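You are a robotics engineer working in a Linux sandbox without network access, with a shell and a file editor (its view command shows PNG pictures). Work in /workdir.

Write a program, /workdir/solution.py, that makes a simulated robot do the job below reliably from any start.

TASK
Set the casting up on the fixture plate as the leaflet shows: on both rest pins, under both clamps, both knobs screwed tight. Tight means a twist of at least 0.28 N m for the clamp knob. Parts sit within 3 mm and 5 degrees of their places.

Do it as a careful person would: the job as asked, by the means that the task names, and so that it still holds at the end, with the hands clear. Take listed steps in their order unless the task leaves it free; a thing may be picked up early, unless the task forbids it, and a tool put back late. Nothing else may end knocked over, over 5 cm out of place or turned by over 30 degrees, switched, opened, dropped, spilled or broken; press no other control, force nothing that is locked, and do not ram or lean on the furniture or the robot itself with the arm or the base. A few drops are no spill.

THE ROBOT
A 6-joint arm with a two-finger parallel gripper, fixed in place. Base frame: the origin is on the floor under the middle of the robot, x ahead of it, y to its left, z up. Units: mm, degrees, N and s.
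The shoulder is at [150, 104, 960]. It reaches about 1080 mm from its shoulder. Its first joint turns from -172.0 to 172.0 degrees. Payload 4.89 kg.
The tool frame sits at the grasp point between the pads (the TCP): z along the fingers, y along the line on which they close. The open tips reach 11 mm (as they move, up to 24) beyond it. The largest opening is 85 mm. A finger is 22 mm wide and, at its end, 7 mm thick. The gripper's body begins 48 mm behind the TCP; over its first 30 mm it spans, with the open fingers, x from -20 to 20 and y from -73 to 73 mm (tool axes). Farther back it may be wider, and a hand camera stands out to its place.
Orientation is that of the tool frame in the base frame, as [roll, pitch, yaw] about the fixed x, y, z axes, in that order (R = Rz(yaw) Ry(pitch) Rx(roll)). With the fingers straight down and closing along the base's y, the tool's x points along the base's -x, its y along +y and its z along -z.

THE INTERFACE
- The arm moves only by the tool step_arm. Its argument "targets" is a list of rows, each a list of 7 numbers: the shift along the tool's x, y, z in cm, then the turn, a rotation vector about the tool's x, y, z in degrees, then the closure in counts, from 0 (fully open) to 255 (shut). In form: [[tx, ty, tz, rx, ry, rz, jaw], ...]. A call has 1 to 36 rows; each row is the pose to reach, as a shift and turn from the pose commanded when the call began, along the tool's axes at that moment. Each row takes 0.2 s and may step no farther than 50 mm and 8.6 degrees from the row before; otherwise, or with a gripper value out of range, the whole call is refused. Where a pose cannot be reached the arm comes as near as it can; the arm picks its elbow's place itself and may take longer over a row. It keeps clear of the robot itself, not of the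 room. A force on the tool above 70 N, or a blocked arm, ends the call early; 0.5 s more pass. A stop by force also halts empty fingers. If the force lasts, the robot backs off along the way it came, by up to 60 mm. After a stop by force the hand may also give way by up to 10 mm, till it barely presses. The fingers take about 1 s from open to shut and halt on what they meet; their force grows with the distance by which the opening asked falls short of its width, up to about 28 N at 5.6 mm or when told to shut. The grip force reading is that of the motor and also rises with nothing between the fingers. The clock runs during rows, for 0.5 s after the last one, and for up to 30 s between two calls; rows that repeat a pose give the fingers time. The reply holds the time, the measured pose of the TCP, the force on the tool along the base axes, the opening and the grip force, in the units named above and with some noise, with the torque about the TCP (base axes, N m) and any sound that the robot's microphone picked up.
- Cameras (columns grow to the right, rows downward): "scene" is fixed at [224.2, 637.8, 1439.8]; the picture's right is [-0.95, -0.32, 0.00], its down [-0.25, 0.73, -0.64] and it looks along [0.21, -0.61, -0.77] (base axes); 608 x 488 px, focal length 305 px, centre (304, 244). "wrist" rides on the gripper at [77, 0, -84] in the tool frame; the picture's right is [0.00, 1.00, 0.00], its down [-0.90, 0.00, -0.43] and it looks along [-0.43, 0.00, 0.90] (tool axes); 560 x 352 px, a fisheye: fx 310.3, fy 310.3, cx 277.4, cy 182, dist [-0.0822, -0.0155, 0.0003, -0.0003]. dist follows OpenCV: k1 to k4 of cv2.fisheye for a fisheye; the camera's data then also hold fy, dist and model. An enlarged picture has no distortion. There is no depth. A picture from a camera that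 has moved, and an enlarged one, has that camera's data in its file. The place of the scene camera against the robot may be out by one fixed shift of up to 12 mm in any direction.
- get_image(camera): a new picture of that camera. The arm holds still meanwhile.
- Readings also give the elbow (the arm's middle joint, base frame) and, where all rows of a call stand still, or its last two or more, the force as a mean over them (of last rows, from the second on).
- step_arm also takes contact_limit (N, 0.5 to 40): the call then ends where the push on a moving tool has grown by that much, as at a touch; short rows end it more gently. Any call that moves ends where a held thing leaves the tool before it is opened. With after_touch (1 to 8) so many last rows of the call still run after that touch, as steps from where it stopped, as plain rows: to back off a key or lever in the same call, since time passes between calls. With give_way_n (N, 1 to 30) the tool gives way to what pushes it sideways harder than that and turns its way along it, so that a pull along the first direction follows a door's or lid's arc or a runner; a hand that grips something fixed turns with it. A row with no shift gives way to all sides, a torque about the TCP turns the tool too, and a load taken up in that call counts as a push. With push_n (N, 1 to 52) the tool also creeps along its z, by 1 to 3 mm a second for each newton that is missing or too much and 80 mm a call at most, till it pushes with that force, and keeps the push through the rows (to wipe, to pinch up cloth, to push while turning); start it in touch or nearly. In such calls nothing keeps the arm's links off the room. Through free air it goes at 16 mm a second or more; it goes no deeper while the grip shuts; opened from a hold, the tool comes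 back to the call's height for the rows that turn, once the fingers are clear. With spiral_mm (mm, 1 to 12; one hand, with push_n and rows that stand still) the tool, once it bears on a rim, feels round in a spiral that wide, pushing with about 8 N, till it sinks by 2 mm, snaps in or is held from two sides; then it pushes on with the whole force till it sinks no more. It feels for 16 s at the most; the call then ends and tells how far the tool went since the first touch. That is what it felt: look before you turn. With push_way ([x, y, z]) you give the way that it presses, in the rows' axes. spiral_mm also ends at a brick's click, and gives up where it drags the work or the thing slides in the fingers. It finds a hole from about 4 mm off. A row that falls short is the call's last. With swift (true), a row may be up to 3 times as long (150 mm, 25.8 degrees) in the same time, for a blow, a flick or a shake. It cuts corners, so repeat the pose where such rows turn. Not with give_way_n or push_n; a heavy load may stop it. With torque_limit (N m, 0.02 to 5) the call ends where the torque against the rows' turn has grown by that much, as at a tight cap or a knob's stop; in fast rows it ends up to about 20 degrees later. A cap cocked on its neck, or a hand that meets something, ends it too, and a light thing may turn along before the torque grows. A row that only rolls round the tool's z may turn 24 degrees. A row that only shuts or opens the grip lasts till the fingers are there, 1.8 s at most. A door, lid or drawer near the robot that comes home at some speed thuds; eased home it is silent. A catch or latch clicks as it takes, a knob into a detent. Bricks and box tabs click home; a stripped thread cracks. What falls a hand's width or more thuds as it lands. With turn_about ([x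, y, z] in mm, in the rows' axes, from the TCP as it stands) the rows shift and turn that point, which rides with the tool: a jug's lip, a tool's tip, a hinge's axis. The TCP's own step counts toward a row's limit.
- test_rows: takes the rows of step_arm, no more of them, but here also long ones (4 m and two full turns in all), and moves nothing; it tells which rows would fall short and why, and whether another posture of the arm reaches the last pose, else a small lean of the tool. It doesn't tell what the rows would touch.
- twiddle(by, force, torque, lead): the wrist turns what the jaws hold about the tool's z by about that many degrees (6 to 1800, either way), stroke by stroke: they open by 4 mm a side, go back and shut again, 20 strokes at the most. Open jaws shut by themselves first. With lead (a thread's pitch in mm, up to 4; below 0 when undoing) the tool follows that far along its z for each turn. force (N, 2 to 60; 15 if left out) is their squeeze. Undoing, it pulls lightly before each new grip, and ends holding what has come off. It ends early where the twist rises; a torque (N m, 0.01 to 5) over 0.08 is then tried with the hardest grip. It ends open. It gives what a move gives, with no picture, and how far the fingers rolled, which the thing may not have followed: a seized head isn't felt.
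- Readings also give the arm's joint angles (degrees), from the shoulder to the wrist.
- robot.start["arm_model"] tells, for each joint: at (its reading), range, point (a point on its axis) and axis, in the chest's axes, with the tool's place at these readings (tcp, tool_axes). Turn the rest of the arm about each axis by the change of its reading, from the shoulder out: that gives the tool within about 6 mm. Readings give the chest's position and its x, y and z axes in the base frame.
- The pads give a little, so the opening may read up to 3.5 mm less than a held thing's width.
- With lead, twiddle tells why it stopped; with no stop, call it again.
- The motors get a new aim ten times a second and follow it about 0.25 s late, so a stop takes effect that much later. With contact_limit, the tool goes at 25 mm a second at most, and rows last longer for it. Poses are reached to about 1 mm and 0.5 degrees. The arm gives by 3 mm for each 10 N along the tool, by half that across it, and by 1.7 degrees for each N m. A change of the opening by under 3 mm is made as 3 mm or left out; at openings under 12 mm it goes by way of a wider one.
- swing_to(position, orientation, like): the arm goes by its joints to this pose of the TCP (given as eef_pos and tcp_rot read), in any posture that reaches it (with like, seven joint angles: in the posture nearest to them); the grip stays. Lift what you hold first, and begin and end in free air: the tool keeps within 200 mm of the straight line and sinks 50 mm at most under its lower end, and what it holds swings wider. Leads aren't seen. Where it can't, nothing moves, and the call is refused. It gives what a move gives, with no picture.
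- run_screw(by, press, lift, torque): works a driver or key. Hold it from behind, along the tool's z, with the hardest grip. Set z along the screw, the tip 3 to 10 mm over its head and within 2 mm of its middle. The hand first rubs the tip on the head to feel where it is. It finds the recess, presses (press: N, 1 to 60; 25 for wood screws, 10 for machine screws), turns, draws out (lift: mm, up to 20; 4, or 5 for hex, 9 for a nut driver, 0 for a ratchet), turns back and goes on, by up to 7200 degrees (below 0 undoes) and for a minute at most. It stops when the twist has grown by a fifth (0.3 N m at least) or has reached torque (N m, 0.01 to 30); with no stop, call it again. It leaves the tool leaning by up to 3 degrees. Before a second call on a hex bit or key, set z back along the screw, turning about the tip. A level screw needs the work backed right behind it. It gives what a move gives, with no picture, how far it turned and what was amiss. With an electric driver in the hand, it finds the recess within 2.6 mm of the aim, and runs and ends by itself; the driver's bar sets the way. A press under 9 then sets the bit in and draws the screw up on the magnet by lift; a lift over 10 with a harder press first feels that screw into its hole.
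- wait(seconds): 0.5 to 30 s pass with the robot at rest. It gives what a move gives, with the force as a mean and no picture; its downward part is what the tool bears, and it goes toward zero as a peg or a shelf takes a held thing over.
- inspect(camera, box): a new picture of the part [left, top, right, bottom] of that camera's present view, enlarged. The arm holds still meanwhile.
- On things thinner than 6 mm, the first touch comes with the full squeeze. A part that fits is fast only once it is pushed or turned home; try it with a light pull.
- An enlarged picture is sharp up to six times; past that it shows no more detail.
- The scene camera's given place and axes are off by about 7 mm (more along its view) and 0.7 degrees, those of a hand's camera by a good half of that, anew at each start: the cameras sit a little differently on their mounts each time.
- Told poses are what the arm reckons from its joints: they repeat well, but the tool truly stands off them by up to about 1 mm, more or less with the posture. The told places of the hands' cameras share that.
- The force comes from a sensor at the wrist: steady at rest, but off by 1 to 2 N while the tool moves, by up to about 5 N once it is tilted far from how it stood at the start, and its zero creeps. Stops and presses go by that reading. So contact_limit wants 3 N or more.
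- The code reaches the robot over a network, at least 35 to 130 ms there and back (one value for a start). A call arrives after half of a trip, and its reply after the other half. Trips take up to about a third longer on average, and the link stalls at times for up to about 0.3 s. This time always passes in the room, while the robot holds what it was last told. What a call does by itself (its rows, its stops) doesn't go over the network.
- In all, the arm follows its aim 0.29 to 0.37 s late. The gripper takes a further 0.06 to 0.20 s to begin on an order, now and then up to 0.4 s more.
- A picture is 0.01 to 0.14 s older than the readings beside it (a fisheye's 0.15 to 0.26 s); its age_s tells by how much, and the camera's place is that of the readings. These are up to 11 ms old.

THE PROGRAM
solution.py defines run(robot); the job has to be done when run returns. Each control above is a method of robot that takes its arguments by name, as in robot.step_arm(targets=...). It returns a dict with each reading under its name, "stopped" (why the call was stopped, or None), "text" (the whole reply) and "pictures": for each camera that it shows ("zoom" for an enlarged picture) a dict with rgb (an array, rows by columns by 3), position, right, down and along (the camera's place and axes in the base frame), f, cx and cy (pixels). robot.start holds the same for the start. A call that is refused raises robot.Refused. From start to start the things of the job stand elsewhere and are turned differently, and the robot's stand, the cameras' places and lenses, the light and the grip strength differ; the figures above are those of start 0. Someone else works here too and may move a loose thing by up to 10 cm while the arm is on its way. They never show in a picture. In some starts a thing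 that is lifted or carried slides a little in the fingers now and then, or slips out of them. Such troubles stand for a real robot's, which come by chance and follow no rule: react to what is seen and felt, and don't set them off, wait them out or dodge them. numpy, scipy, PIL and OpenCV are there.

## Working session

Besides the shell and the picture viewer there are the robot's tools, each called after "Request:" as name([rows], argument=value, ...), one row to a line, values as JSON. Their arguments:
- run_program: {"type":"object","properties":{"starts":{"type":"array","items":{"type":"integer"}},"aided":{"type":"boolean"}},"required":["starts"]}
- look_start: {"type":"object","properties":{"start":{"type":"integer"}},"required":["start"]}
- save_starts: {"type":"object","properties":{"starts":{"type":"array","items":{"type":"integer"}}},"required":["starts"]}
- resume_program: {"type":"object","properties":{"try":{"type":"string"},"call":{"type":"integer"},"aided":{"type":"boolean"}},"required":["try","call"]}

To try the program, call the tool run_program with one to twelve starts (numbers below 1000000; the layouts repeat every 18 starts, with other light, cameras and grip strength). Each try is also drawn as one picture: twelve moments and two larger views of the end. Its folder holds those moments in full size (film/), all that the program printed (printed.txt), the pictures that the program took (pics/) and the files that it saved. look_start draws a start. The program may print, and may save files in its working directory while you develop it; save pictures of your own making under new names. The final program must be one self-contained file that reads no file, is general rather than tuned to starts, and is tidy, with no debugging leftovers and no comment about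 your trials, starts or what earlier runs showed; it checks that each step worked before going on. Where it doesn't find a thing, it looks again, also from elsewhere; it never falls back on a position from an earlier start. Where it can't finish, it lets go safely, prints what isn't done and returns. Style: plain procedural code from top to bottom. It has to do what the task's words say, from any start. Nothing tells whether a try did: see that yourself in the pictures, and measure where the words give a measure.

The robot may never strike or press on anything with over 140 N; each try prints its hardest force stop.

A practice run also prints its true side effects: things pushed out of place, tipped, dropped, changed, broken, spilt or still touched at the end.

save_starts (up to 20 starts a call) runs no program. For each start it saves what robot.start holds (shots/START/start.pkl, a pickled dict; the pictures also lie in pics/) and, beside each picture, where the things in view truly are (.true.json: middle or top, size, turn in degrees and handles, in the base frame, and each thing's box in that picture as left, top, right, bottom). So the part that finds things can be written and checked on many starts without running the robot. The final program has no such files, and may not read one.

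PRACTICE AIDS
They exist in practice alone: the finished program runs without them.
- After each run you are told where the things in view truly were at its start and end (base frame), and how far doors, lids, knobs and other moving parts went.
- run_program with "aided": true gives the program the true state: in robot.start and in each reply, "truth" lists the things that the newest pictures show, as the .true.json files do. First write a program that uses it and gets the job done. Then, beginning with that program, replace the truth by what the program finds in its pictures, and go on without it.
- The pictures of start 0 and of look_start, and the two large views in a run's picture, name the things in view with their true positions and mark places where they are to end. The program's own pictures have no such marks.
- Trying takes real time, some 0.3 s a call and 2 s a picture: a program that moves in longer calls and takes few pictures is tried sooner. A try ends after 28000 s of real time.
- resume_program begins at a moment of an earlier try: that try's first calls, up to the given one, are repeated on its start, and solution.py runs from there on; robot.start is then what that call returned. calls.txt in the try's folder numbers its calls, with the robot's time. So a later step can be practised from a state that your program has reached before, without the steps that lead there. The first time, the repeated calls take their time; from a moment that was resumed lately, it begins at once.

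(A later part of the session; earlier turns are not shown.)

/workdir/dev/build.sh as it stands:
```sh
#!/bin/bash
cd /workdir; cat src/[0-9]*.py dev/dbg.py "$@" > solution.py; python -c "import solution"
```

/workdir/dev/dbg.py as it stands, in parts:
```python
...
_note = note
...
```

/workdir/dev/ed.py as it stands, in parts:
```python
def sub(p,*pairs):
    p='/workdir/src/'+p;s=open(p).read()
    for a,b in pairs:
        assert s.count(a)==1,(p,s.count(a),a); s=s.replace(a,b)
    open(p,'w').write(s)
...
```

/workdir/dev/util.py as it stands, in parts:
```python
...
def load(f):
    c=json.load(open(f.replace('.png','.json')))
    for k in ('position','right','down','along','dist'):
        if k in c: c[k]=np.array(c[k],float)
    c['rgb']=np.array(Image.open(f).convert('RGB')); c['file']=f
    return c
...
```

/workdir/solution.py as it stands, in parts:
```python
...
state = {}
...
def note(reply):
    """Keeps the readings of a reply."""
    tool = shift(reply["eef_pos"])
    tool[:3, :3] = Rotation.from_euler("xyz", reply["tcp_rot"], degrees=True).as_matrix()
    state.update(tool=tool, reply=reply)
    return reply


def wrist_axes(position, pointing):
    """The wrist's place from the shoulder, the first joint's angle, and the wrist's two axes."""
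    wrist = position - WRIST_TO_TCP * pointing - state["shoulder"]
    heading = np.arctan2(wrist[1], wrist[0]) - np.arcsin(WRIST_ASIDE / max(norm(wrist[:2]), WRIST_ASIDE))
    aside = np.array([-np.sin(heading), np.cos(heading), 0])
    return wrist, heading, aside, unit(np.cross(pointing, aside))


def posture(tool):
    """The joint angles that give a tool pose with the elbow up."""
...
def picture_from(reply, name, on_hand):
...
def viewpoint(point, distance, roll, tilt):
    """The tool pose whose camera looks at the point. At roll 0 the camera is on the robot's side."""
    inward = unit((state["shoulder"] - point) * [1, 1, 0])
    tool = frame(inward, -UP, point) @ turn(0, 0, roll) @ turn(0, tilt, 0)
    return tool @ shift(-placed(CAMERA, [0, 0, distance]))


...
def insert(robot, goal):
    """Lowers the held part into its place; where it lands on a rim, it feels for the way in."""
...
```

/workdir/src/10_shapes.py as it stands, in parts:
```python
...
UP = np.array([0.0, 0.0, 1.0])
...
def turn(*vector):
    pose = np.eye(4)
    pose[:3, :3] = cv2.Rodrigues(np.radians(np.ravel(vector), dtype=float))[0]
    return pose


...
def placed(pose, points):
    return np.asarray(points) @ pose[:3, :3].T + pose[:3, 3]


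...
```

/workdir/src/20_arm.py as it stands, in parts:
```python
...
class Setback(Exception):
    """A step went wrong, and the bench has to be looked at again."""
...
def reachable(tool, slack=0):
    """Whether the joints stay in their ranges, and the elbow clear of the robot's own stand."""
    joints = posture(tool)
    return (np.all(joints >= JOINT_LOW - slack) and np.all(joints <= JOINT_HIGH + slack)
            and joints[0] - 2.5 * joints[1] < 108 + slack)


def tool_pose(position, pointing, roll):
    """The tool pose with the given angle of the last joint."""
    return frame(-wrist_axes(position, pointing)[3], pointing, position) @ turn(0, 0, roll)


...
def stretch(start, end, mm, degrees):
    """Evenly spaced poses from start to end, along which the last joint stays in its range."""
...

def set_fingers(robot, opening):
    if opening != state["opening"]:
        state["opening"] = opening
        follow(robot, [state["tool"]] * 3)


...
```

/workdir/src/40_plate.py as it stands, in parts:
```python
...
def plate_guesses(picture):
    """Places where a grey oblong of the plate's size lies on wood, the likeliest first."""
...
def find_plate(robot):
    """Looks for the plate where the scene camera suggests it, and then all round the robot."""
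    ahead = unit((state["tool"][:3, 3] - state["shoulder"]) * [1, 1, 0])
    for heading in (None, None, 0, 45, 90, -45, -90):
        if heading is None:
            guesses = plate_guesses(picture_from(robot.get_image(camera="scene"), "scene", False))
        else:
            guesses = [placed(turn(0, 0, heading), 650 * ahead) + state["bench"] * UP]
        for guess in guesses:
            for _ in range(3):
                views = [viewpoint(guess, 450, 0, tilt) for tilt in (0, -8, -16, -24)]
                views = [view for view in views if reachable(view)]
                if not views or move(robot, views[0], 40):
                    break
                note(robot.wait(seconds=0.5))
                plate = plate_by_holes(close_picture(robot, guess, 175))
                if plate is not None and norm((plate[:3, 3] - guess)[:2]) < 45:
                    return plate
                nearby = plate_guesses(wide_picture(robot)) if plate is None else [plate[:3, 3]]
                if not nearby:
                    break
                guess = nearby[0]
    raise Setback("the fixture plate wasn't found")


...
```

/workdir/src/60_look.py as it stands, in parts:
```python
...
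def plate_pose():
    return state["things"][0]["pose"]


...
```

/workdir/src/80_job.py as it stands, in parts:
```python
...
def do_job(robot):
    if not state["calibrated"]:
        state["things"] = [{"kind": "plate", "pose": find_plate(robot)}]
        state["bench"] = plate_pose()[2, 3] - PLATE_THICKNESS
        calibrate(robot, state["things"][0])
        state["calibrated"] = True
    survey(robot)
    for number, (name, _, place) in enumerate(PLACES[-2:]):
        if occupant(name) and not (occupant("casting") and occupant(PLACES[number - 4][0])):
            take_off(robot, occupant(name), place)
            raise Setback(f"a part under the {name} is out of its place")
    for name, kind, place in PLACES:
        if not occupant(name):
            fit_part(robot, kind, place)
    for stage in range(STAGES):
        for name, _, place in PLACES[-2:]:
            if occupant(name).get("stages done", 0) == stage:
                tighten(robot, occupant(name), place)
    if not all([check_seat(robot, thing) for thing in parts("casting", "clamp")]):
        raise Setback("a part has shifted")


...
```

```bash
cd /workdir; cat > dev/t_range.py <<'E'
import pickle,glob,json,sys,numpy as np
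sys.path.insert(0,'/workdir')
import solution as S
rows=[]
for d in sorted(glob.glob('/workdir/shots/*'),key=lambda s:int(s.split('/')[-1])):
    s=pickle.load(open(d+'/start.pkl','rb'))
    S.state['shoulder']=np.add(s["chest position"], s["arm_model"]["point"][0])
    S.note(s)
    th={}
    for f in glob.glob(d+'/pics/*.true.json'):
        for t in json.load(open(f))['things']:
            if t['name']!='leaflet': th[tuple(t['centre'])]=t
    P=np.array(list(th))
    j1=[np.degrees(S.wrist_axes(p,-S.UP)[1]) for p in P]
    r=np.linalg.norm(P[:,:2]-S.state['shoulder'][:2],axis=1)
    odd=abs(S.posture(S.state['tool'])-s['joint angles']).max()>5
    bench=min(t['foot_top_z'][0] for t in th.values() if 'heel' not in t['name'] and t['tilt']==0)
    n=int(d.split('/')[-1])
    rows.append((n,n%18,odd,s['joint angles'][0],s['joint angles'][1],min(j1),r[np.argmin(j1)],max(j1),r[np.argmax(j1)],r.min(),r.max(),bench,s['eef_pos'][2],s['chest position'][2]))
    if odd: print(n,s['joint angles'],s['eef_pos'])
R=np.array(rows,float)
np.set_printoptions(suppress=True,linewidth=200,precision=0)
print(len(R),'n lay odd J1 J2 minj1 r maxj1 r rmin rmax bench eefz chest')
print(R.min(0));print(R.max(0))
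for c,sg in((3,1),(3,-1),(5,1),(7,-1),(9,1),(10,-1)):
    print('col',c,sg); print(R[np.argsort(sg*R[:,c])[:6]])
E
python dev/t_range.py; cat dev/m_probe.py
```

```text
138 [-128.0, 50.8, 0.0, 8.8, 239.6, -90.0, 51.9] [-183.7, -529.4, 1185.1]
199 n lay odd J1 J2 minj1 r maxj1 r rmin rmax bench eefz chest
[   0.    0.    0. -128.  -19. -100.  487.  -57.  515.  458.  804.  730.  998.  960.]
[2159.   17.    1.  107.   51.   45.  956.   95.  874.  654. 1020.  750. 1185.  960.]
col 3 1
[[ 138.   12.    1. -128.   51. -100.  609.  -57.  704.  537.  934.  731. 1185.  960.]
 [2097.    9.    0. -110.   11.  -81.  753.  -43.  654.  654.  875.  738. 1026.  960.]
 [2007.    9.    0. -104.    7.  -81.  753.  -43.  654.  654.  874.  733. 1100.  960.]
 [   9.    9.    0. -104.    4.  -81.  753.  -43.  654.  654.  874.  740. 1060.  960.]
 [1017.    9.    0.  -90.   -0.  -81.  753.  -43.  654.  654.  874.  739. 1106.  960.]
 [2151.    9.    0.  -89.  -13.  -81.  753.  -43.  654.  654.  874.  732. 1097.  960.]]
col 3 -1
[[2125.    1.    0.  107.   12.   41.  667.   89.  601.  572.  858.  742. 1069.  960.]
 [2060.    8.    0.  106.   11.   45.  504.   95.  824.  504.  824.  734. 1105.  960.]
 [2083.   13.    0.  104.    3.   40.  670.   81.  623.  548.  834.  739. 1040.  960.]
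 [2078.    8.    0.  104.   10.   45.  504.   95.  824.  504.  824.  738. 1087.  960.]
 [2137.   13.    0.  101.   22.   40.  670.   81.  623.  548.  834.  739. 1016.  960.]
 [2071.    1.    0.  100.   11.   41.  667.   89.  601.  572.  858.  746. 1024.  960.]]
col 5 1
[[ 138.   12.    1. -128.   51. -100.  609.  -57.  704.  537.  934.  731. 1185.  960.]
 [2007.    9.    0. -104.    7.  -81.  753.  -43.  654.  654.  874.  733. 1100.  960.]
 [2151.    9.    0.  -89.  -13.  -81.  753.  -43.  654.  654.  874.  732. 1097.  960.]
 [2061.    9.    0.  -66.   -9.  -81.  753.  -43.  654.  654.  875.  732. 1069.  960.]
 [2097.    9.    0. -110.   11.  -81.  753.  -43.  654.  654.  875.  738. 1026.  960.]
 [2079.    9.    0.  -43.  -14.  -81.  753.  -43.  654.  654.  874.  736. 1055.  960.]]
col 7 -1
[[2024.    8.    0.   57.    3.   45.  504.   95.  824.  504.  824.  740. 1040.  960.]
 [2078.    8.    0.  104.   10.   45.  504.   95.  824.  504.  824.  738. 1087.  960.]
 [2042.    8.    0.   39.    4.   45.  504.   95.  824.  504.  824.  731. 1045.  960.]
 [   8.    8.    0.   44.    4.   45.  504.   95.  824.  504.  824.  746. 1029.  960.]
 [2060.    8.    0.  106.   11.   45.  504.   95.  824.  504.  824.  734. 1105.  960.]
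 [2150.    8.    0.   17.   -5.   45.  504.   95.  824.  504.  824.  732. 1004.  960.]]
col 9 1
[[2140.   16.    0.   15.    6.    2.  928.   50.  647.  458.  928.  731. 1061.  960.]
 [2050.   16.    0.  -26.   -1.    2.  928.   50.  647.  458.  928.  736. 1101.  960.]
 [2122.   16.    0.    2.   -0.    2.  928.   50.  647.  458.  928.  736. 1079.  960.]
 [1024.   16.    0.   47.   -5.    2.  928.   50.  647.  458.  928.  735. 1084.  960.]
 [2086.   16.    0.  -29.    0.    3.  928.   50.  647.  458.  928.  732. 1036.  960.]
 [2104.   16.    0.   11.    7.    2.  928.   50.  647.  458.  928.  735. 1032.  960.]]
col 10 -1
[[2062.   10.    0.    6.   10.   43.  727.   80.  613.  613. 1020.  743. 1114.  960.]
 [2152.   10.    0.   88.    2.   43.  727.   80.  613.  613. 1020.  744. 1069.  960.]
 [1018.   10.    0.   14.    3.   43.  727.   80.  613.  613. 1020.  749. 1108.  960.]
 [2044.   10.    0.   65.   13.   43.  727.   80.  613.  613. 1020.  740. 1081.  960.]
 [2098.   10.    0.   49.    7.   43.  727.   80.  613.  613. 1020.  738. 1007.  960.]
 [2008.   10.    0.   33.   -2.   43.  727.   80.  613.  613. 1020.  735. 1085.  960.]]
def run(robot):
    import re
    start = robot.start
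    state.update({"shoulder": np.add(start["chest position"], start["arm_model"]["point"][0]), "held": None, "opening": 85})
    note(start)
    f = open("probe.txt", "w")
    for s, e in [(60,30),(45,40),(30,60),(20,70),(10,80),(30,140),(45,130),(20,150),(5,150),(3,100),(0,140),(-5,110),(-10,110),(-15,115),(-20,120),(-25,125),(-30,125),(-40,130)]:
          res = []
          for side in (-1, 1):
            poses = []
            for h in range(0, 144, 4):
                a = np.radians(side * h - 12); ahead = np.array([np.cos(a), np.sin(a), 0]); aside = np.cross(UP, ahead)
                S, E = np.radians([s, s + e])
                pos = state["shoulder"] + ahead * (425*np.sin(S)+392*np.sin(E)+100) + 134*aside + UP*(425*np.cos(S)+392*np.cos(E)-242)
                poses.append(tool_pose(pos, -UP, 0))
            origin = inv(state["tool"])
            steps = [difference(origin @ pose, np.eye(4)) for pose in poses]
            rows = [[*(step[:3] / 10).tolist(), *step[3:].tolist(), 0] for step in steps]
            try: r = robot.test_rows(targets=rows)
            except robot.Refused as ex: res.append("refused"); continue
            m = re.search(r"row ([\d, ]+)", r["text"])
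            res.append([int(round(posture(poses[int(k) - 1])[0])) for k in (m.group(1).split(",")[0], m.group(1).split(",")[-1])] if m else None)
          print(s, e, round(norm((pos-state["shoulder"])[:2])), round(pos[2]), res, file=f)
    f.close()
```

```bash
cd /workdir; cat $(ls -t runs/*/probe.txt | head -1); cat > dev/m_swing.py <<'E'
def run(robot):
    start = robot.start
    state.update({"shoulder": np.add(start["chest position"], start["arm_model"]["point"][0]), "held": None, "opening": 85})
    note(start)
    print(robot.test_rows(targets=[[-3,0,2,0,0,0,0],[-6,0,4,0,0,0,0]])["text"][:400])
    for heading in (-90, -75, -60, -30, 0):
      for r in (500, 420, 600):
        for z in (200, 140, 280):
            pos = state["shoulder"] + placed(turn(0, 0, heading), [r, 0, z])
            tool = tool_pose(pos, -UP, start["joint angles"][6])
            try:
                rep = robot.swing_to(position=pos.tolist(), orientation=Rotation.from_matrix(tool[:3, :3]).as_euler("xyz", degrees=True).tolist(), like=posture(tool).tolist())
            except robot.Refused as e:
                print(heading, r, z, "refused", str(e)[:150]); continue
            print(heading, r, z, posture(tool).round(), rep["text"])
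            note(rep)
            if rep["joint angles"][5] > 0: return
E
dev/build.sh dev/m_swing.py; cat dev/dbg.py
```

```text
60 30 870 930 [[-152, -152], [124, 128]]
45 40 802 1053 [[-124, -152], [128, 128]]
30 60 717 1086 [[-112, -152], [128, 128]]
20 70 651 1117 [[-112, -152], [128, 128]]
10 80 581 1136 [[-116, -152], [128, 128]]
30 140 403 700 [[-112, -152], [128, 128]]
45 130 455 628 [[-128, -152], [128, 128]]
20 150 341 731 [[-108, -152], [128, 128]]
5 150 331 786 [[-108, -152], [124, 128]]
3 100 522 1054 [[-116, -152], [124, 128]]
0 140 377 843 [[-108, -152], [116, 128]]
-5 110 461 1040 [[-116, -152], [104, 128]]
-10 110 433 1068 [[-112, -152], [92, 128]]
-15 115 399 1060 [[-108, -152], [76, 128]]
-20 120 366 1049 [[-108, -152], [40, 128]]
-25 125 334 1035 [[-112, -152], [36, 128]]
-30 125 309 1052 [[-112, -152], [32, 128]]
-40 130 257 1043 [[-140, -152], [28, 128]]
import pickle as _pk
np.set_printoptions(precision=2, suppress=True, linewidth=200)
LOG = []
def debug(*a):
    print("[%.0f]" % state["reply"].get("time", 0), *a, file=open("debug.txt", "a"))
def keep(tag, **k):
    def strip(v):
        if isinstance(v, dict): return {a: strip(b) for a, b in v.items() if a not in ("smooth", "tints")}
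        if isinstance(v, (list, tuple)): return [strip(b) for b in v]
        return v.copy() if isinstance(v, np.ndarray) else v
    with open("log.pkl", "ab") as f:
        _pk.dump(dict(strip(k), tag=tag, state=strip({a: b for a, b in state.items() if a != "lens"})), f)
_KIND={'bearing casting':'casting','rest pin':'pin','heel clamp':'clamp','clamp knob':'knob','leaflet':'leaflet'}
_MID={'casting':[0,0,15],'pin':[0,0,17],'clamp':[-3.5,0,18.5],'knob':[0,0,13.5],'leaflet':[0,96.5,133]}
_picture_from = picture_from
def picture_from(reply, name, on_hand):
    state["truth"] = reply.get("truth", [])
    return _picture_from(reply, name, on_hand)
def versus_truth(thing):
    ts = [t for t in state.get("truth", []) if _KIND.get(t["name"]) == thing["kind"]]
    tilt = round(float(angle(thing["pose"][:3, 2], UP)), 1)
    if not ts: return "tilt %s" % tilt
    c = placed(thing["pose"], _MID[thing["kind"]])
    t = min(ts, key=lambda t: norm(c - t["centre"]))
    return "err %s tilt %s/%s" % (c - t["centre"], tilt, t["tilt"])
def yaws():
    P = plate_pose(); y0 = np.degrees(np.arctan2(P[1, 0], P[0, 0]))
    ts = sorted((t for t in state.get("truth", []) if "cl" in t["name"]), key=lambda t: (t["name"], placed(inv(P), t["centre"])[0]))
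    return [round(float((t["yaw"] - y0 + 90) % 180 - 90), 1) if "heel" in t["name"] else int(t["yaw"]) for t in ts]
_note = note
_USUAL = {'stopped', 'text', 'time', 'eef_pos', 'tcp_rot', 'contact_force', 'mean force', 'torque', 'grip_width', 'finger_force', 'joint angles', 'elbow', "joints allow a turn about the tool's z of", 'chest position', 'chest axes', 'truth', 'pictures', 'fingers rolled', 'strokes', 'arm_model'}
def note(reply):
    _note(reply)
    odd = {k: v for k, v in reply.items() if k not in _USUAL and not k.startswith(("row", "stops so"))}
    if odd: debug("MISCH odd", str(odd)[:200])
    return reply
import time as _time
_T0 = _time.time()
_gap = gap
def gap(*a):
    if _time.time() - _T0 > 6000: raise RuntimeError("dev time guard")
    return _gap(*a)
```

Request:
run_program(starts=[138], aided=true)

```text
start 138: the program ran to its end; ended at 8 s after 11 calls; force stops 0; side effects: none; picture: runs/039_start138/film.png
truly, at the start (base frame, mm): bearing casting middle [550.0, -506.0, 746.0], turned 81.0 degrees; rest pin middle [298.0, -535.0, 748.0], turned 98.0 degrees; heel clamp middle [312.0, -474.0, 739.0], turned 29.0 degrees; rest pin middle [502.0, -750.0, 748.0], turned 157.0 degrees; heel clamp middle [94.0, -608.0, 739.0], turned 29.0 degrees; clamp knob middle [350.0, -765.0, 744.0], turned 106.0 degrees; clamp knob middle [162.0, -929.0, 744.0], turned 156.0 degrees
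truly, at the end (base frame, mm): bearing casting middle [550.0, -506.0, 746.0], turned 81.0 degrees; rest pin middle [298.0, -535.0, 748.0], turned 98.0 degrees; heel clamp middle [312.0, -474.0, 739.0], turned 29.0 degrees; rest pin middle [502.0, -750.0, 748.0], turned 157.0 degrees; heel clamp middle [94.0, -608.0, 739.0], turned 29.0 degrees; clamp knob middle [350.0, -765.0, 744.0], turned 106.0 degrees; clamp knob middle [162.0, -929.0, 744.0], turned 156.0 degrees
would fall short: row 1, 2 (row 1: the arm would meet the robot's body; short by 35.0 mm and 0.0 degrees; no clear posture reaches the last pose from here; it does with the tool turned by [0.0, 30.0, 0.0] degrees about the base axes)
-90 500 200 refused it found no way there; nothing moved
-90 500 140 refused it found no way there; nothing moved
-90 500 280 refused it found no way there; nothing moved
-90 420 200 refused it found no way there; nothing moved
-90 420 140 refused it found no way there; nothing moved
-90 420 280 refused it found no way there; nothing moved
-90 600 200 refused it found no way there; nothing moved
-90 600 140 refused it found no way there; nothing moved
-90 600 280 refused it found no way there; nothing moved
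-75 500 200 [-91.  -1.   0.  89.  87.  90.  52.] time: 7.5
eef_pos: [189.2, -482.9, 1160.2]
tcp_rot: [-180.0, 0.1, 37.4]
contact_force: [0.2, -0.3, 0.0]
torque: [0.05, 0.03, 0.0]
grip_width: 85.2
finger_force: 0.1
joint angles: [-90.6, -1.4, 0.0, 88.9, 87.5, 90.1, 52.0]
elbow: [67.0, 9.9, 1385.2]
chest position: [0.0, -0.1, 960.0]
chest axes: [[1.0, 0.0, 0.0], [0.0, 1.0, 0.0], [0.0, 0.0, 1.0]]
```

View /workdir/runs/039_start138/film.png

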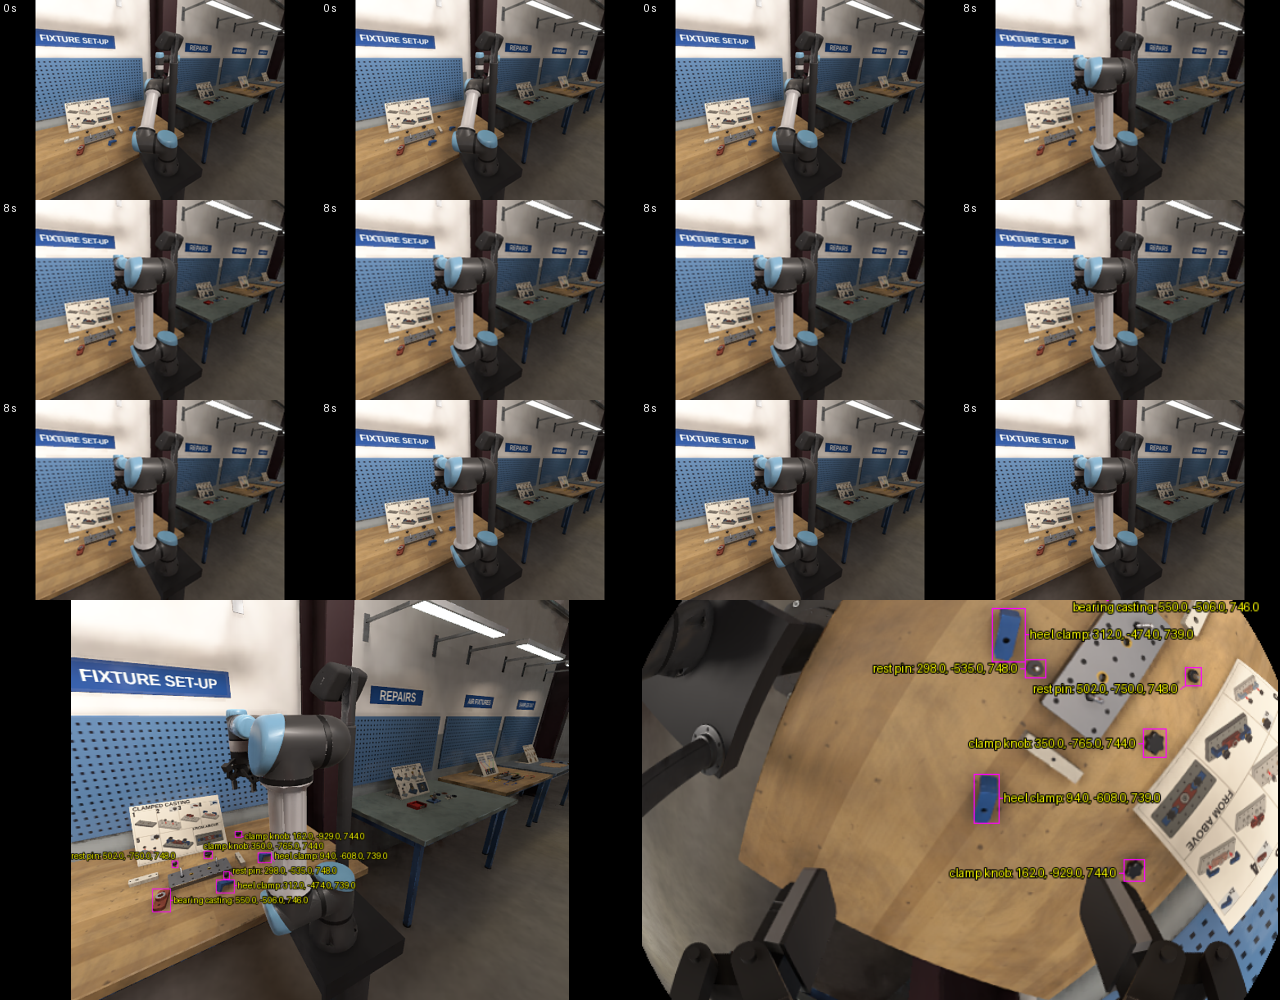

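```bash
cd /workdir; cat dev/ed.py; grep -n "DEBUG" src/*.py | cut -c1-220; ls runs | tail -25
```

```text
def sub(p,*pairs):
    p='/workdir/src/'+p;s=open(p).read()
    for a,b in pairs:
        assert s.count(a)==1,(p,s.count(a),a); s=s.replace(a,b)
    open(p,'w').write(s)
def between(p,a,b,new):
    p='/workdir/src/'+p;s=open(p).read()
    i=s.index(a);j=s.index(b,i) if b else len(s)
    open(p,'w').write(s[:i]+new+s[j:])
src/40_plate.py:117:    keep("calib", pics=pictures)  # DEBUG
src/40_plate.py:133:    debug("calibration", difference(state["mount"], np.eye(4)), plate["pose"][:3, 3], [len(s[1]) for s in sightings], errors.std())  # DEBUG
src/50_fit.py:203:    if state.get("verbose"): print("ring", round(facing, 2), round(red, 2))  # DEBUG
src/50_fit.py:224:            if state.get("verbose"): print(kind, round(angle(start[:3, 2], UP)), round(angle(pose[:3, 2], UP)), round(support, 2), round(gains.mean(), 2), round(lowest_point(kind, pose) - state["bench"]
src/50_fit.py:229:                results[-1][1]["support"] = round(float(support), 2)  # DEBUG
src/60_look.py:98:        if len(pictures) > 1: keep("examine", pics=pictures[-2:], spot=spot, kinds=kinds, thing=thing); debug("examine", kinds[0], placed(inv(plate_pose()), spot).round(), thing and (thing["kind"], vers
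src/60_look.py:113:    keep("seated", pics=pictures, thing=thing); debug("seat", kind, place_of(thing), round(support, 2), np.array(min((misplacement(thing, p) for _, k, p in PLACES if k == kind))), versus_truth(thing), 
src/60_look.py:153:        debug(kind, round(float(score), 2), score > 0.9 and difference(inv(plate_pose()) @ pose, np.eye(4))[[0, 1, 5]])  # DEBUG
src/60_look.py:222:        keep("wide", pics=pictures)  # DEBUG
src/70_grip.py:93:                    debug("plan", kind, "drawback", round(_), "width", grip["width"], "leans", round(lean_of(thing["pose"] @ grip["tool"])), round(lean_of(goal @ grip["tool"])), "rooms", np.array(room(t
src/80_job.py:41:    keep("hand", pics=pictures, thing=dict(thing, pose=new), old=pose); debug("in hand", kind, tool_axes @ difference(new, pose), round(fits[0][1], 2), round(support, 2), versus_truth(dict(thing, pose=po
src/80_job.py:65:    keep("check", pics=[picture], thing=dict(thing, pose=seen)); debug("check", difference(seen, pose), round(support, 2), versus_truth(thing))  # DEBUG
src/80_job.py:72:    debug("shut", state["reply"]["grip_width"], short)  # DEBUG
src/80_job.py:118:    debug("down", height_over(plan["goal"]).round(2), state["reply"]["contact_force"], (state["reply"]["stopped"] or "")[:30])  # DEBUG
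src/80_job.py:133:        debug("in", difference(state["tool"] @ state["held"]["in hand"], goal), state["reply"]["contact_force"], (state["reply"]["stopped"] or "")[:30])  # DEBUG
src/80_job.py:139:            debug("spiral", difference(state["tool"] @ state["held"]["in hand"], goal), state["reply"]["contact_force"], (state["reply"]["stopped"] or "")[:70])  # DEBUG
src/80_job.py:142:            debug("push", difference(state["tool"] @ state["held"]["in hand"], goal), state["reply"]["contact_force"], (state["reply"]["stopped"] or "")[:30])  # DEBUG
src/80_job.py:156:    debug("first turn", difference(state["tool"] @ state["held"]["in hand"], goal), state["reply"]["contact_force"], state["reply"]["torque"], state["reply"]["stopped"])  # DEBUG
src/80_job.py:195:        debug("twiddle", torque, state["reply"].get("fingers rolled"), difference(state["tool"], tool), stopped)  # DEBUG
src/80_job.py:227:    debug("pull", round(zero, 2), np.array(twists), round(borne, 2), state["reply"]["grip_width"], state["reply"]["finger_force"], state["reply"]["contact_force"])  # DEBUG
src/80_job.py:332:            debug("SETBACK", setback)  # DEBUG
028_start113
028_start126
028_start127
028_start128
028_start129
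028_start130
028_start131
028_start132
028_start133
028_start37
028_start41
028_start48
029_start134
029_start135
029_start136
029_start137
029_start138
029_start139
029_start140
029_start141
029_start142
029_start143
029_start144
029_start145
039_start138
```

```bash
cd /workdir/dev; python - <<'E'
from ed import *
sub('20_arm.py',('''def set_fingers(robot, opening):''','''def in_usual_posture():
    return np.allclose(state["reply"]["joint angles"], posture(state["tool"]), atol=10)


def take_usual_posture(robot):
    """Swings the arm, high over the bench, into the posture for which its moves are planned."""
    heading, roll = np.clip(state["reply"]["joint angles"], -75, 75)[[0, 6]]
    for share in (1, 0.8, 0.6, 0.3, 0):
        for out, up in ((500, 200), (500, 280), (420, 200), (580, 200)):
            tool = tool_pose(state["shoulder"] + placed(turn(0, 0, share * heading), [out, 0, up]), -UP, roll)
            angles = Rotation.from_matrix(tool[:3, :3]).as_euler("xyz", degrees=True)
            with suppress(robot.Refused):
                note(robot.swing_to(position=tool[:3, 3].tolist(), orientation=angles.tolist(),
                                    like=posture(tool).tolist()))
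                if in_usual_posture():
                    return
    raise Setback("the arm can't get into its usual posture")


def set_fingers(robot, opening):'''))
sub('80_job.py',('''    if not state["calibrated"]:
''','''    if not state["calibrated"]:
        if state["setbacks"] or not in_usual_posture():
            take_usual_posture(robot)
'''))
sub('40_plate.py',('(None, None, 0, 45, 90, -45, -90)','(None, None, 0, 45, 90, 20, -45, -90)'))
E
cd ..; dev/build.sh; cat > dev/t_first.py <<'E'
import pickle,glob,json,sys,numpy as np
sys.path.insert(0,'/workdir')
import solution as S
from multiprocessing import Pool
def one(d):
    s=pickle.load(open(d+'/start.pkl','rb'))
    S.state.update(shoulder=np.add(s["chest position"], s["arm_model"]["point"][0]),bench=745,mount=np.eye(4),held=None,things=[])
    S._note(s)
    g=S.plate_guesses(S.picture_from(s,'scene',False))
    gw=S.plate_guesses(S.picture_from(s,'wrist',True))
    n=int(d.split('/')[-1]); slack=None
    if g:
        views=[v for v in (S.viewpoint(g[0],450,0,t) for t in (0,-8,-16,-24)) if S.reachable(v)]
        if views:
            ps=S.stretch(S.state['tool'],views[0],40,6.5)
            slack=next(k for k in range(0,99) if all(S.reachable(p,k) for p in ps))
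    return n,g,gw,slack,S.in_usual_posture()
res=Pool(4).map(one,glob.glob('/workdir/shots/*'))
med={l:np.median([g[0] for n,g,*_ in res if n%18==l and g],axis=0) for l in range(18)}
for n,g,gw,slack,ok in sorted(res,key=lambda r:r[0]):
    e=[int(np.linalg.norm(x-med[n%18])) for x in g]
    if not e or e[0]>40 or slack!=0 or not ok: print(n,n%18,e,[int(np.linalg.norm(x-med[n%18])) for x in gw],'slack',slack,ok)
E
nproc; time python dev/t_first.py
```

```text
2
0 0 [15, 145, 280] [9, 249, 243] slack 3 True
1 1 [8, 259, 142] [659, 543, 642] slack 1 True
17 17 [153, 16, 705] [6, 157, 283] slack 0 True
138 12 [1159, 1389, 1185] [1179, 1513, 1404] slack 20 False
1009 1 [60, 231, 757] [13, 154, 256] slack 0 True
1016 8 [863, 967, 646] [473, 462, 254] slack None True
1022 14 [66, 212, 196] [72, 406, 190] slack 0 True
2004 6 [534, 657, 483] [522, 180, 489] slack 0 True
2010 12 [105, 149, 255] [4, 514, 149] slack 0 True
2018 2 [63, 90, 296] [428, 729, 72] slack 0 True
2026 10 [407, 321] [416, 13, 235] slack 0 True
2030 14 [78, 186, 199] [84, 598, 180] slack 0 True
2034 0 [81, 72, 284] [9, 372, 155] slack 0 True
2059 7 [51, 174, 707] [36, 313, 184] slack 0 True
2066 14 [678, 144, 684] [408, 13, 242] slack 0 True
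2067 15 [8, 142, 286] [18, 338, 370] slack 2 True
2073 3 [21, 284, 330] [13, 441, 236] slack 1 True
2074 4 [786, 188, 936] [1188, 720, 448] slack 0 True
2076 6 [606, 396, 216] [516, 196, 360] slack 0 True
2077 7 [6, 726, 747] [12, 459, 162] slack 1 True
2084 14 [48, 217, 199] [72, 563, 690] slack 0 True
2088 0 [653, 596, 25] [41, 297, 189] slack 0 True
2096 8 [] [400, 88, 445] slack None True
2097 9 [16, 249, 148] [379, 234, 106] slack 1 True
2113 7 [] [126, 388, 246] slack None True
2123 17 [55, 121, 615] [8, 289, 288] slack 0 True
2124 0 [4, 293, 149] [12, 243, 298] slack 6 True
2130 6 [522, 174, 653] [522, 201, 233] slack 0 True
2135 11 [43, 146, 700] [13, 454, 237] slack 0 True
2156 14 [114, 315, 174] [78, 427, 171] slack 0 True
real	1m5.585s
user	2m6.266s
sys	0m1.566s
```

```bash
cd /workdir; cat > dev/m_find.py <<'E'
class _Done(Exception): pass
def survey(robot):
    print("plate", plate_pose()[:3, 3].round(), "at", state["reply"]["time"]); raise _Done()
_run = run
def run(robot):
    with suppress(_Done): _run(robot)
E
dev/build.sh dev/m_find.py
```

```text
(no output)
```

Request:
run_program(starts=[1016,2004,2026,2066,2074,2076,2096,2113,2130,2124,2097,2125], aided=true)

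```text
start 1016: the program ran to its end; ended at 70 s after 56 calls; force stops 0; side effects: none; picture: runs/040_start1016/film.png
truly, at the start (base frame, mm): bearing casting middle [67.0, 735.0, 750.0], turned -170.0 degrees; rest pin middle [-146.0, 798.0, 752.0], turned -83.0 degrees; heel clamp middle [310.0, 438.0, 743.0], turned 97.0 degrees; rest pin middle [205.0, 498.0, 752.0], turned 113.0 degrees; heel clamp middle [414.0, 642.0, 743.0], turned -134.0 degrees; clamp knob middle [264.0, 736.0, 749.0], turned 162.0 degrees; clamp knob middle [194.0, 770.0, 749.0], turned 87.0 degrees
truly, at the end (base frame, mm): bearing casting middle [67.0, 735.0, 750.0], turned -170.0 degrees; rest pin middle [-146.0, 798.0, 752.0], turned -83.0 degrees; heel clamp middle [310.0, 438.0, 743.0], turned 97.0 degrees; rest pin middle [205.0, 498.0, 752.0], turned 113.0 degrees; heel clamp middle [414.0, 642.0, 743.0], turned -134.0 degrees; clamp knob middle [264.0, 736.0, 749.0], turned 162.0 degrees; clamp knob middle [194.0, 770.0, 749.0], turned 87.0 degrees; leaflet middle [110.0, 910.0, 868.0], turned 6.0 degrees
plate [161. 630. 756.] at 70.0

start 2004: the program ran to its end; ended at 26 s after 15 calls; force stops 0; side effects: none; picture: runs/040_start2004/film.png
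truly, at the start (base frame, mm): bearing casting middle [707.0, 112.0, 748.0], turned 53.0 degrees; rest pin middle [796.0, 57.0, 750.0], turned 164.0 degrees; heel clamp middle [729.0, -167.0, 749.0], turned 39.0 degrees; rest pin middle [627.0, -77.0, 750.0], turned -46.0 degrees; heel clamp middle [627.0, -577.0, 741.0], turned 1.0 degrees; clamp knob middle [777.0, -458.0, 746.0], turned 102.0 degrees; clamp knob middle [639.0, -511.0, 746.0], turned 96.0 degrees
truly, at the end (base frame, mm): bearing casting middle [707.0, 112.0, 748.0], turned 53.0 degrees; rest pin middle [796.0, 57.0, 750.0], turned 164.0 degrees; heel clamp middle [729.0, -167.0, 749.0], turned 39.0 degrees; rest pin middle [627.0, -77.0, 750.0], turned -46.0 degrees; heel clamp middle [627.0, -577.0, 741.0], turned 1.0 degrees; clamp knob middle [777.0, -458.0, 746.0], turned 102.0 degrees; clamp knob middle [639.0, -511.0, 746.0], turned 96.0 degrees; leaflet middle [952.0, -224.0, 865.0], turned -89.0 degrees
plate [ 644. -248.  753.] at 25.5

start 2026: the program ran to its end; ended at 31 s after 22 calls; force stops 0; side effects: none; picture: runs/040_start2026/film.png
truly, at the start (base frame, mm): bearing casting middle [28.0, 612.0, 755.0], turned 163.0 degrees; rest pin middle [260.0, 783.0, 757.0], turned -95.0 degrees; heel clamp middle [644.0, 836.0, 748.0], turned 178.0 degrees; rest pin middle [369.0, 729.0, 753.0], turned 115.0 degrees; heel clamp middle [493.0, 680.0, 757.0], turned 46.0 degrees; clamp knob middle [396.0, 790.0, 754.0], turned 3.0 degrees; clamp knob middle [496.0, 582.0, 754.0], turned 105.0 degrees
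truly, at the end (base frame, mm): bearing casting middle [28.0, 612.0, 755.0], turned 163.0 degrees; rest pin middle [260.0, 783.0, 757.0], turned -95.0 degrees; heel clamp middle [644.0, 836.0, 748.0], turned 178.0 degrees; rest pin middle [369.0, 729.0, 753.0], turned 115.0 degrees; heel clamp middle [493.0, 680.0, 757.0], turned 46.0 degrees; clamp knob middle [396.0, 790.0, 754.0], turned 3.0 degrees; clamp knob middle [496.0, 582.0, 754.0], turned 105.0 degrees; leaflet middle [297.0, 946.0, 873.0], turned 1.0 degrees
plate [364. 652. 760.] at 30.9

start 2066: the program ran to its end; ended at 40 s after 30 calls; force stops 0; side effects: none; picture: runs/040_start2066/film.png
truly, at the start (base frame, mm): bearing casting middle [333.0, 530.0, 759.0], turned 115.0 degrees; rest pin middle [532.0, 391.0, 756.0], turned -36.0 degrees; heel clamp middle [825.0, 303.0, 752.0], turned 81.0 degrees; rest pin middle [487.0, 740.0, 761.0], turned 142.0 degrees; heel clamp middle [735.0, 439.0, 761.0], turned 50.0 degrees; clamp knob middle [772.0, 190.0, 758.0], turned -81.0 degrees; clamp knob middle [640.0, 534.0, 758.0], turned 82.0 degrees
truly, at the end (base frame, mm): bearing casting middle [333.0, 530.0, 759.0], turned 115.0 degrees; rest pin middle [532.0, 391.0, 756.0], turned -36.0 degrees; heel clamp middle [825.0, 303.0, 752.0], turned 81.0 degrees; rest pin middle [487.0, 740.0, 761.0], turned 142.0 degrees; heel clamp middle [735.0, 439.0, 761.0], turned 50.0 degrees; clamp knob middle [772.0, 190.0, 758.0], turned -81.0 degrees; clamp knob middle [640.0, 534.0, 758.0], turned 82.0 degrees; leaflet middle [884.0, 589.0, 877.0], turned -35.0 degrees
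plate [606. 448. 764.] at 39.9

start 2074: the program ran to its end; ended at 25 s after 15 calls; force stops 0; side effects: none; picture: runs/040_start2074/film.png
truly, at the start (base frame, mm): bearing casting middle [716.0, 31.0, 745.0], turned 79.0 degrees; rest pin middle [552.0, -180.0, 747.0], turned -96.0 degrees; heel clamp middle [851.0, -541.0, 738.0], turned -150.0 degrees; rest pin middle [716.0, -380.0, 743.0], turned -62.0 degrees; heel clamp middle [707.0, -530.0, 749.0], turned -42.0 degrees; clamp knob middle [724.0, -432.0, 744.0], turned -46.0 degrees; clamp knob middle [706.0, -298.0, 744.0], turned -164.0 degrees
truly, at the end (base frame, mm): bearing casting middle [716.0, 31.0, 745.0], turned 79.0 degrees; rest pin middle [552.0, -180.0, 747.0], turned -96.0 degrees; heel clamp middle [851.0, -541.0, 738.0], turned -150.0 degrees; rest pin middle [716.0, -380.0, 743.0], turned -62.0 degrees; heel clamp middle [707.0, -530.0, 749.0], turned -42.0 degrees; clamp knob middle [724.0, -432.0, 744.0], turned -46.0 degrees; clamp knob middle [706.0, -298.0, 744.0], turned -164.0 degrees; leaflet middle [873.0, -272.0, 863.0], turned -87.0 degrees
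plate [ 614. -335.  750.] at 24.8

start 2076: the program ran to its end; ended at 27 s after 18 calls; force stops 0; side effects: none; picture: runs/040_start2076/film.png
truly, at the start (base frame, mm): bearing casting middle [707.0, 112.0, 749.0], turned 53.0 degrees; rest pin middle [796.0, 57.0, 751.0], turned 164.0 degrees; heel clamp middle [729.0, -167.0, 750.0], turned 39.0 degrees; rest pin middle [627.0, -77.0, 751.0], turned -46.0 degrees; heel clamp middle [627.0, -577.0, 742.0], turned 1.0 degrees; clamp knob middle [777.0, -458.0, 747.0], turned 102.0 degrees; clamp knob middle [639.0, -511.0, 747.0], turned 96.0 degrees
truly, at the end (base frame, mm): bearing casting middle [707.0, 112.0, 749.0], turned 53.0 degrees; rest pin middle [796.0, 57.0, 751.0], turned 164.0 degrees; heel clamp middle [729.0, -167.0, 750.0], turned 39.0 degrees; rest pin middle [627.0, -77.0, 751.0], turned -46.0 degrees; heel clamp middle [627.0, -577.0, 742.0], turned 1.0 degrees; clamp knob middle [777.0, -458.0, 747.0], turned 102.0 degrees; clamp knob middle [639.0, -511.0, 747.0], turned 96.0 degrees; leaflet middle [952.0, -224.0, 866.0], turned -89.0 degrees
plate [ 644. -248.  754.] at 27.2

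start 2096: the program ran to its end; ended at 27 s after 16 calls; force stops 0; side effects: none; picture: runs/040_start2096/film.png
truly, at the start (base frame, mm): bearing casting middle [66.0, 735.0, 761.0], turned -170.0 degrees; rest pin middle [-146.0, 798.0, 763.0], turned -83.0 degrees; heel clamp middle [310.0, 438.0, 754.0], turned 97.0 degrees; rest pin middle [205.0, 498.0, 763.0], turned 113.0 degrees; heel clamp middle [414.0, 642.0, 754.0], turned -134.0 degrees; clamp knob middle [264.0, 736.0, 760.0], turned 162.0 degrees; clamp knob middle [194.0, 770.0, 760.0], turned 87.0 degrees; leaflet middle [109.0, 910.0, 879.0], turned 6.0 degrees
truly, at the end (base frame, mm): bearing casting middle [66.0, 735.0, 761.0], turned -170.0 degrees; rest pin middle [-146.0, 798.0, 763.0], turned -83.0 degrees; heel clamp middle [310.0, 438.0, 754.0], turned 97.0 degrees; rest pin middle [205.0, 498.0, 763.0], turned 113.0 degrees; heel clamp middle [414.0, 642.0, 754.0], turned -134.0 degrees; clamp knob middle [264.0, 736.0, 760.0], turned 162.0 degrees; clamp knob middle [194.0, 770.0, 760.0], turned 87.0 degrees; leaflet middle [109.0, 910.0, 879.0], turned 6.0 degrees
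plate [161. 629. 766.] at 26.5

start 2113: the program ran to its end; ended at 27 s after 19 calls; force stops 0; side effects: none; picture: runs/040_start2113/film.png
truly, at the start (base frame, mm): bearing casting middle [39.0, 635.0, 753.0], turned -177.0 degrees; rest pin middle [76.0, 761.0, 755.0], turned -41.0 degrees; heel clamp middle [557.0, 481.0, 745.0], turned -3.0 degrees; rest pin middle [107.0, 485.0, 755.0], turned 23.0 degrees; heel clamp middle [575.0, 622.0, 756.0], turned -26.0 degrees; clamp knob middle [262.0, 728.0, 751.0], turned 50.0 degrees; clamp knob middle [387.0, 741.0, 751.0], turned -91.0 degrees
truly, at the end (base frame, mm): bearing casting middle [39.0, 635.0, 753.0], turned -177.0 degrees; rest pin middle [76.0, 761.0, 755.0], turned -41.0 degrees; heel clamp middle [557.0, 481.0, 745.0], turned -3.0 degrees; rest pin middle [107.0, 485.0, 755.0], turned 23.0 degrees; heel clamp middle [575.0, 622.0, 756.0], turned -26.0 degrees; clamp knob middle [262.0, 728.0, 751.0], turned 50.0 degrees; clamp knob middle [387.0, 741.0, 751.0], turned -91.0 degrees; leaflet middle [263.0, 940.0, 870.0], turned -6.0 degrees
plate [343. 634. 757.] at 27.0

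start 2130: the program ran to its end; ended at 25 s after 15 calls; force stops 0; side effects: none; picture: runs/040_start2130/film.png
truly, at the start (base frame, mm): bearing casting middle [707.0, 112.0, 750.0], turned 53.0 degrees; rest pin middle [796.0, 57.0, 752.0], turned 164.0 degrees; heel clamp middle [729.0, -167.0, 751.0], turned 39.0 degrees; rest pin middle [627.0, -77.0, 752.0], turned -46.0 degrees; heel clamp middle [627.0, -577.0, 743.0], turned 1.0 degrees; clamp knob middle [777.0, -458.0, 748.0], turned 102.0 degrees; clamp knob middle [639.0, -511.0, 748.0], turned 96.0 degrees
truly, at the end (base frame, mm): bearing casting middle [707.0, 112.0, 750.0], turned 53.0 degrees; rest pin middle [796.0, 57.0, 752.0], turned 164.0 degrees; heel clamp middle [729.0, -167.0, 751.0], turned 39.0 degrees; rest pin middle [627.0, -77.0, 752.0], turned -46.0 degrees; heel clamp middle [627.0, -577.0, 743.0], turned 1.0 degrees; clamp knob middle [777.0, -458.0, 748.0], turned 102.0 degrees; clamp knob middle [639.0, -511.0, 748.0], turned 96.0 degrees; leaflet middle [952.0, -224.0, 867.0], turned -89.0 degrees
plate [ 644. -248.  755.] at 25.1

start 2124: the program ran to its end; ended at 24 s after 15 calls; force stops 0; side effects: none; picture: runs/040_start2124/film.png
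truly, at the start (base frame, mm): bearing casting middle [321.0, 446.0, 764.0], turned 50.0 degrees; rest pin middle [413.0, 518.0, 766.0], turned 55.0 degrees; heel clamp middle [651.0, 62.0, 757.0], turned 101.0 degrees; rest pin middle [390.0, 438.0, 766.0], turned 42.0 degrees; heel clamp middle [719.0, 374.0, 757.0], turned -140.0 degrees; clamp knob middle [904.0, 224.0, 762.0], turned -121.0 degrees; clamp knob middle [749.0, 126.0, 762.0], turned -95.0 degrees
truly, at the end (base frame, mm): bearing casting middle [321.0, 446.0, 764.0], turned 50.0 degrees; rest pin middle [413.0, 518.0, 766.0], turned 55.0 degrees; heel clamp middle [651.0, 62.0, 757.0], turned 101.0 degrees; rest pin middle [390.0, 438.0, 766.0], turned 42.0 degrees; heel clamp middle [719.0, 374.0, 757.0], turned -140.0 degrees; clamp knob middle [904.0, 224.0, 762.0], turned -121.0 degrees; clamp knob middle [749.0, 126.0, 762.0], turned -95.0 degrees; leaflet middle [778.0, 533.0, 882.0], turned -41.0 degrees
plate [597. 315. 769.] at 24.2

start 2097: the program ran to its end; ended at 25 s after 15 calls; force stops 0; side effects: none; picture: runs/040_start2097/film.png
truly, at the start (base frame, mm): bearing casting middle [619.0, -339.0, 753.0], turned -72.0 degrees; rest pin middle [644.0, -535.0, 755.0], turned 62.0 degrees; heel clamp middle [385.0, -670.0, 757.0], turned 23.0 degrees; rest pin middle [580.0, -488.0, 755.0], turned -96.0 degrees; heel clamp middle [335.0, -830.0, 746.0], turned -173.0 degrees; clamp knob middle [515.0, -598.0, 752.0], turned 69.0 degrees; clamp knob middle [308.0, -711.0, 752.0], turned 48.0 degrees
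truly, at the end (base frame, mm): bearing casting middle [619.0, -339.0, 753.0], turned -72.0 degrees; rest pin middle [644.0, -535.0, 755.0], turned 62.0 degrees; heel clamp middle [385.0, -670.0, 757.0], turned 23.0 degrees; rest pin middle [580.0, -488.0, 755.0], turned -96.0 degrees; heel clamp middle [335.0, -830.0, 746.0], turned -173.0 degrees; clamp knob middle [515.0, -598.0, 752.0], turned 69.0 degrees; clamp knob middle [308.0, -711.0, 752.0], turned 48.0 degrees; leaflet middle [740.0, -656.0, 871.0], turned -130.0 degrees
plate [ 477. -480.  758.] at 24.9

start 2125: the program ran to its end; ended at 25 s after 15 calls; force stops 0; side effects: none; picture: runs/040_start2125/film.png
truly, at the start (base frame, mm): bearing casting middle [49.0, 771.0, 757.0], turned 4.0 degrees; rest pin middle [-65.0, 588.0, 759.0], turned -163.0 degrees; heel clamp middle [358.0, 805.0, 750.0], turned -158.0 degrees; rest pin middle [97.0, 717.0, 759.0], turned 106.0 degrees; heel clamp middle [463.0, 531.0, 750.0], turned 128.0 degrees; clamp knob middle [149.0, 565.0, 756.0], turned -89.0 degrees; clamp knob middle [216.0, 797.0, 756.0], turned -62.0 degrees
truly, at the end (base frame, mm): bearing casting middle [49.0, 771.0, 757.0], turned 4.0 degrees; rest pin middle [-65.0, 588.0, 759.0], turned -163.0 degrees; heel clamp middle [358.0, 805.0, 750.0], turned -158.0 degrees; rest pin middle [97.0, 717.0, 759.0], turned 106.0 degrees; heel clamp middle [463.0, 531.0, 750.0], turned 128.0 degrees; clamp knob middle [149.0, 565.0, 756.0], turned -89.0 degrees; clamp knob middle [216.0, 797.0, 756.0], turned -62.0 degrees; leaflet middle [10.0, 920.0, 875.0], turned 13.0 degrees
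plate [107. 651. 763.] at 24.5
```

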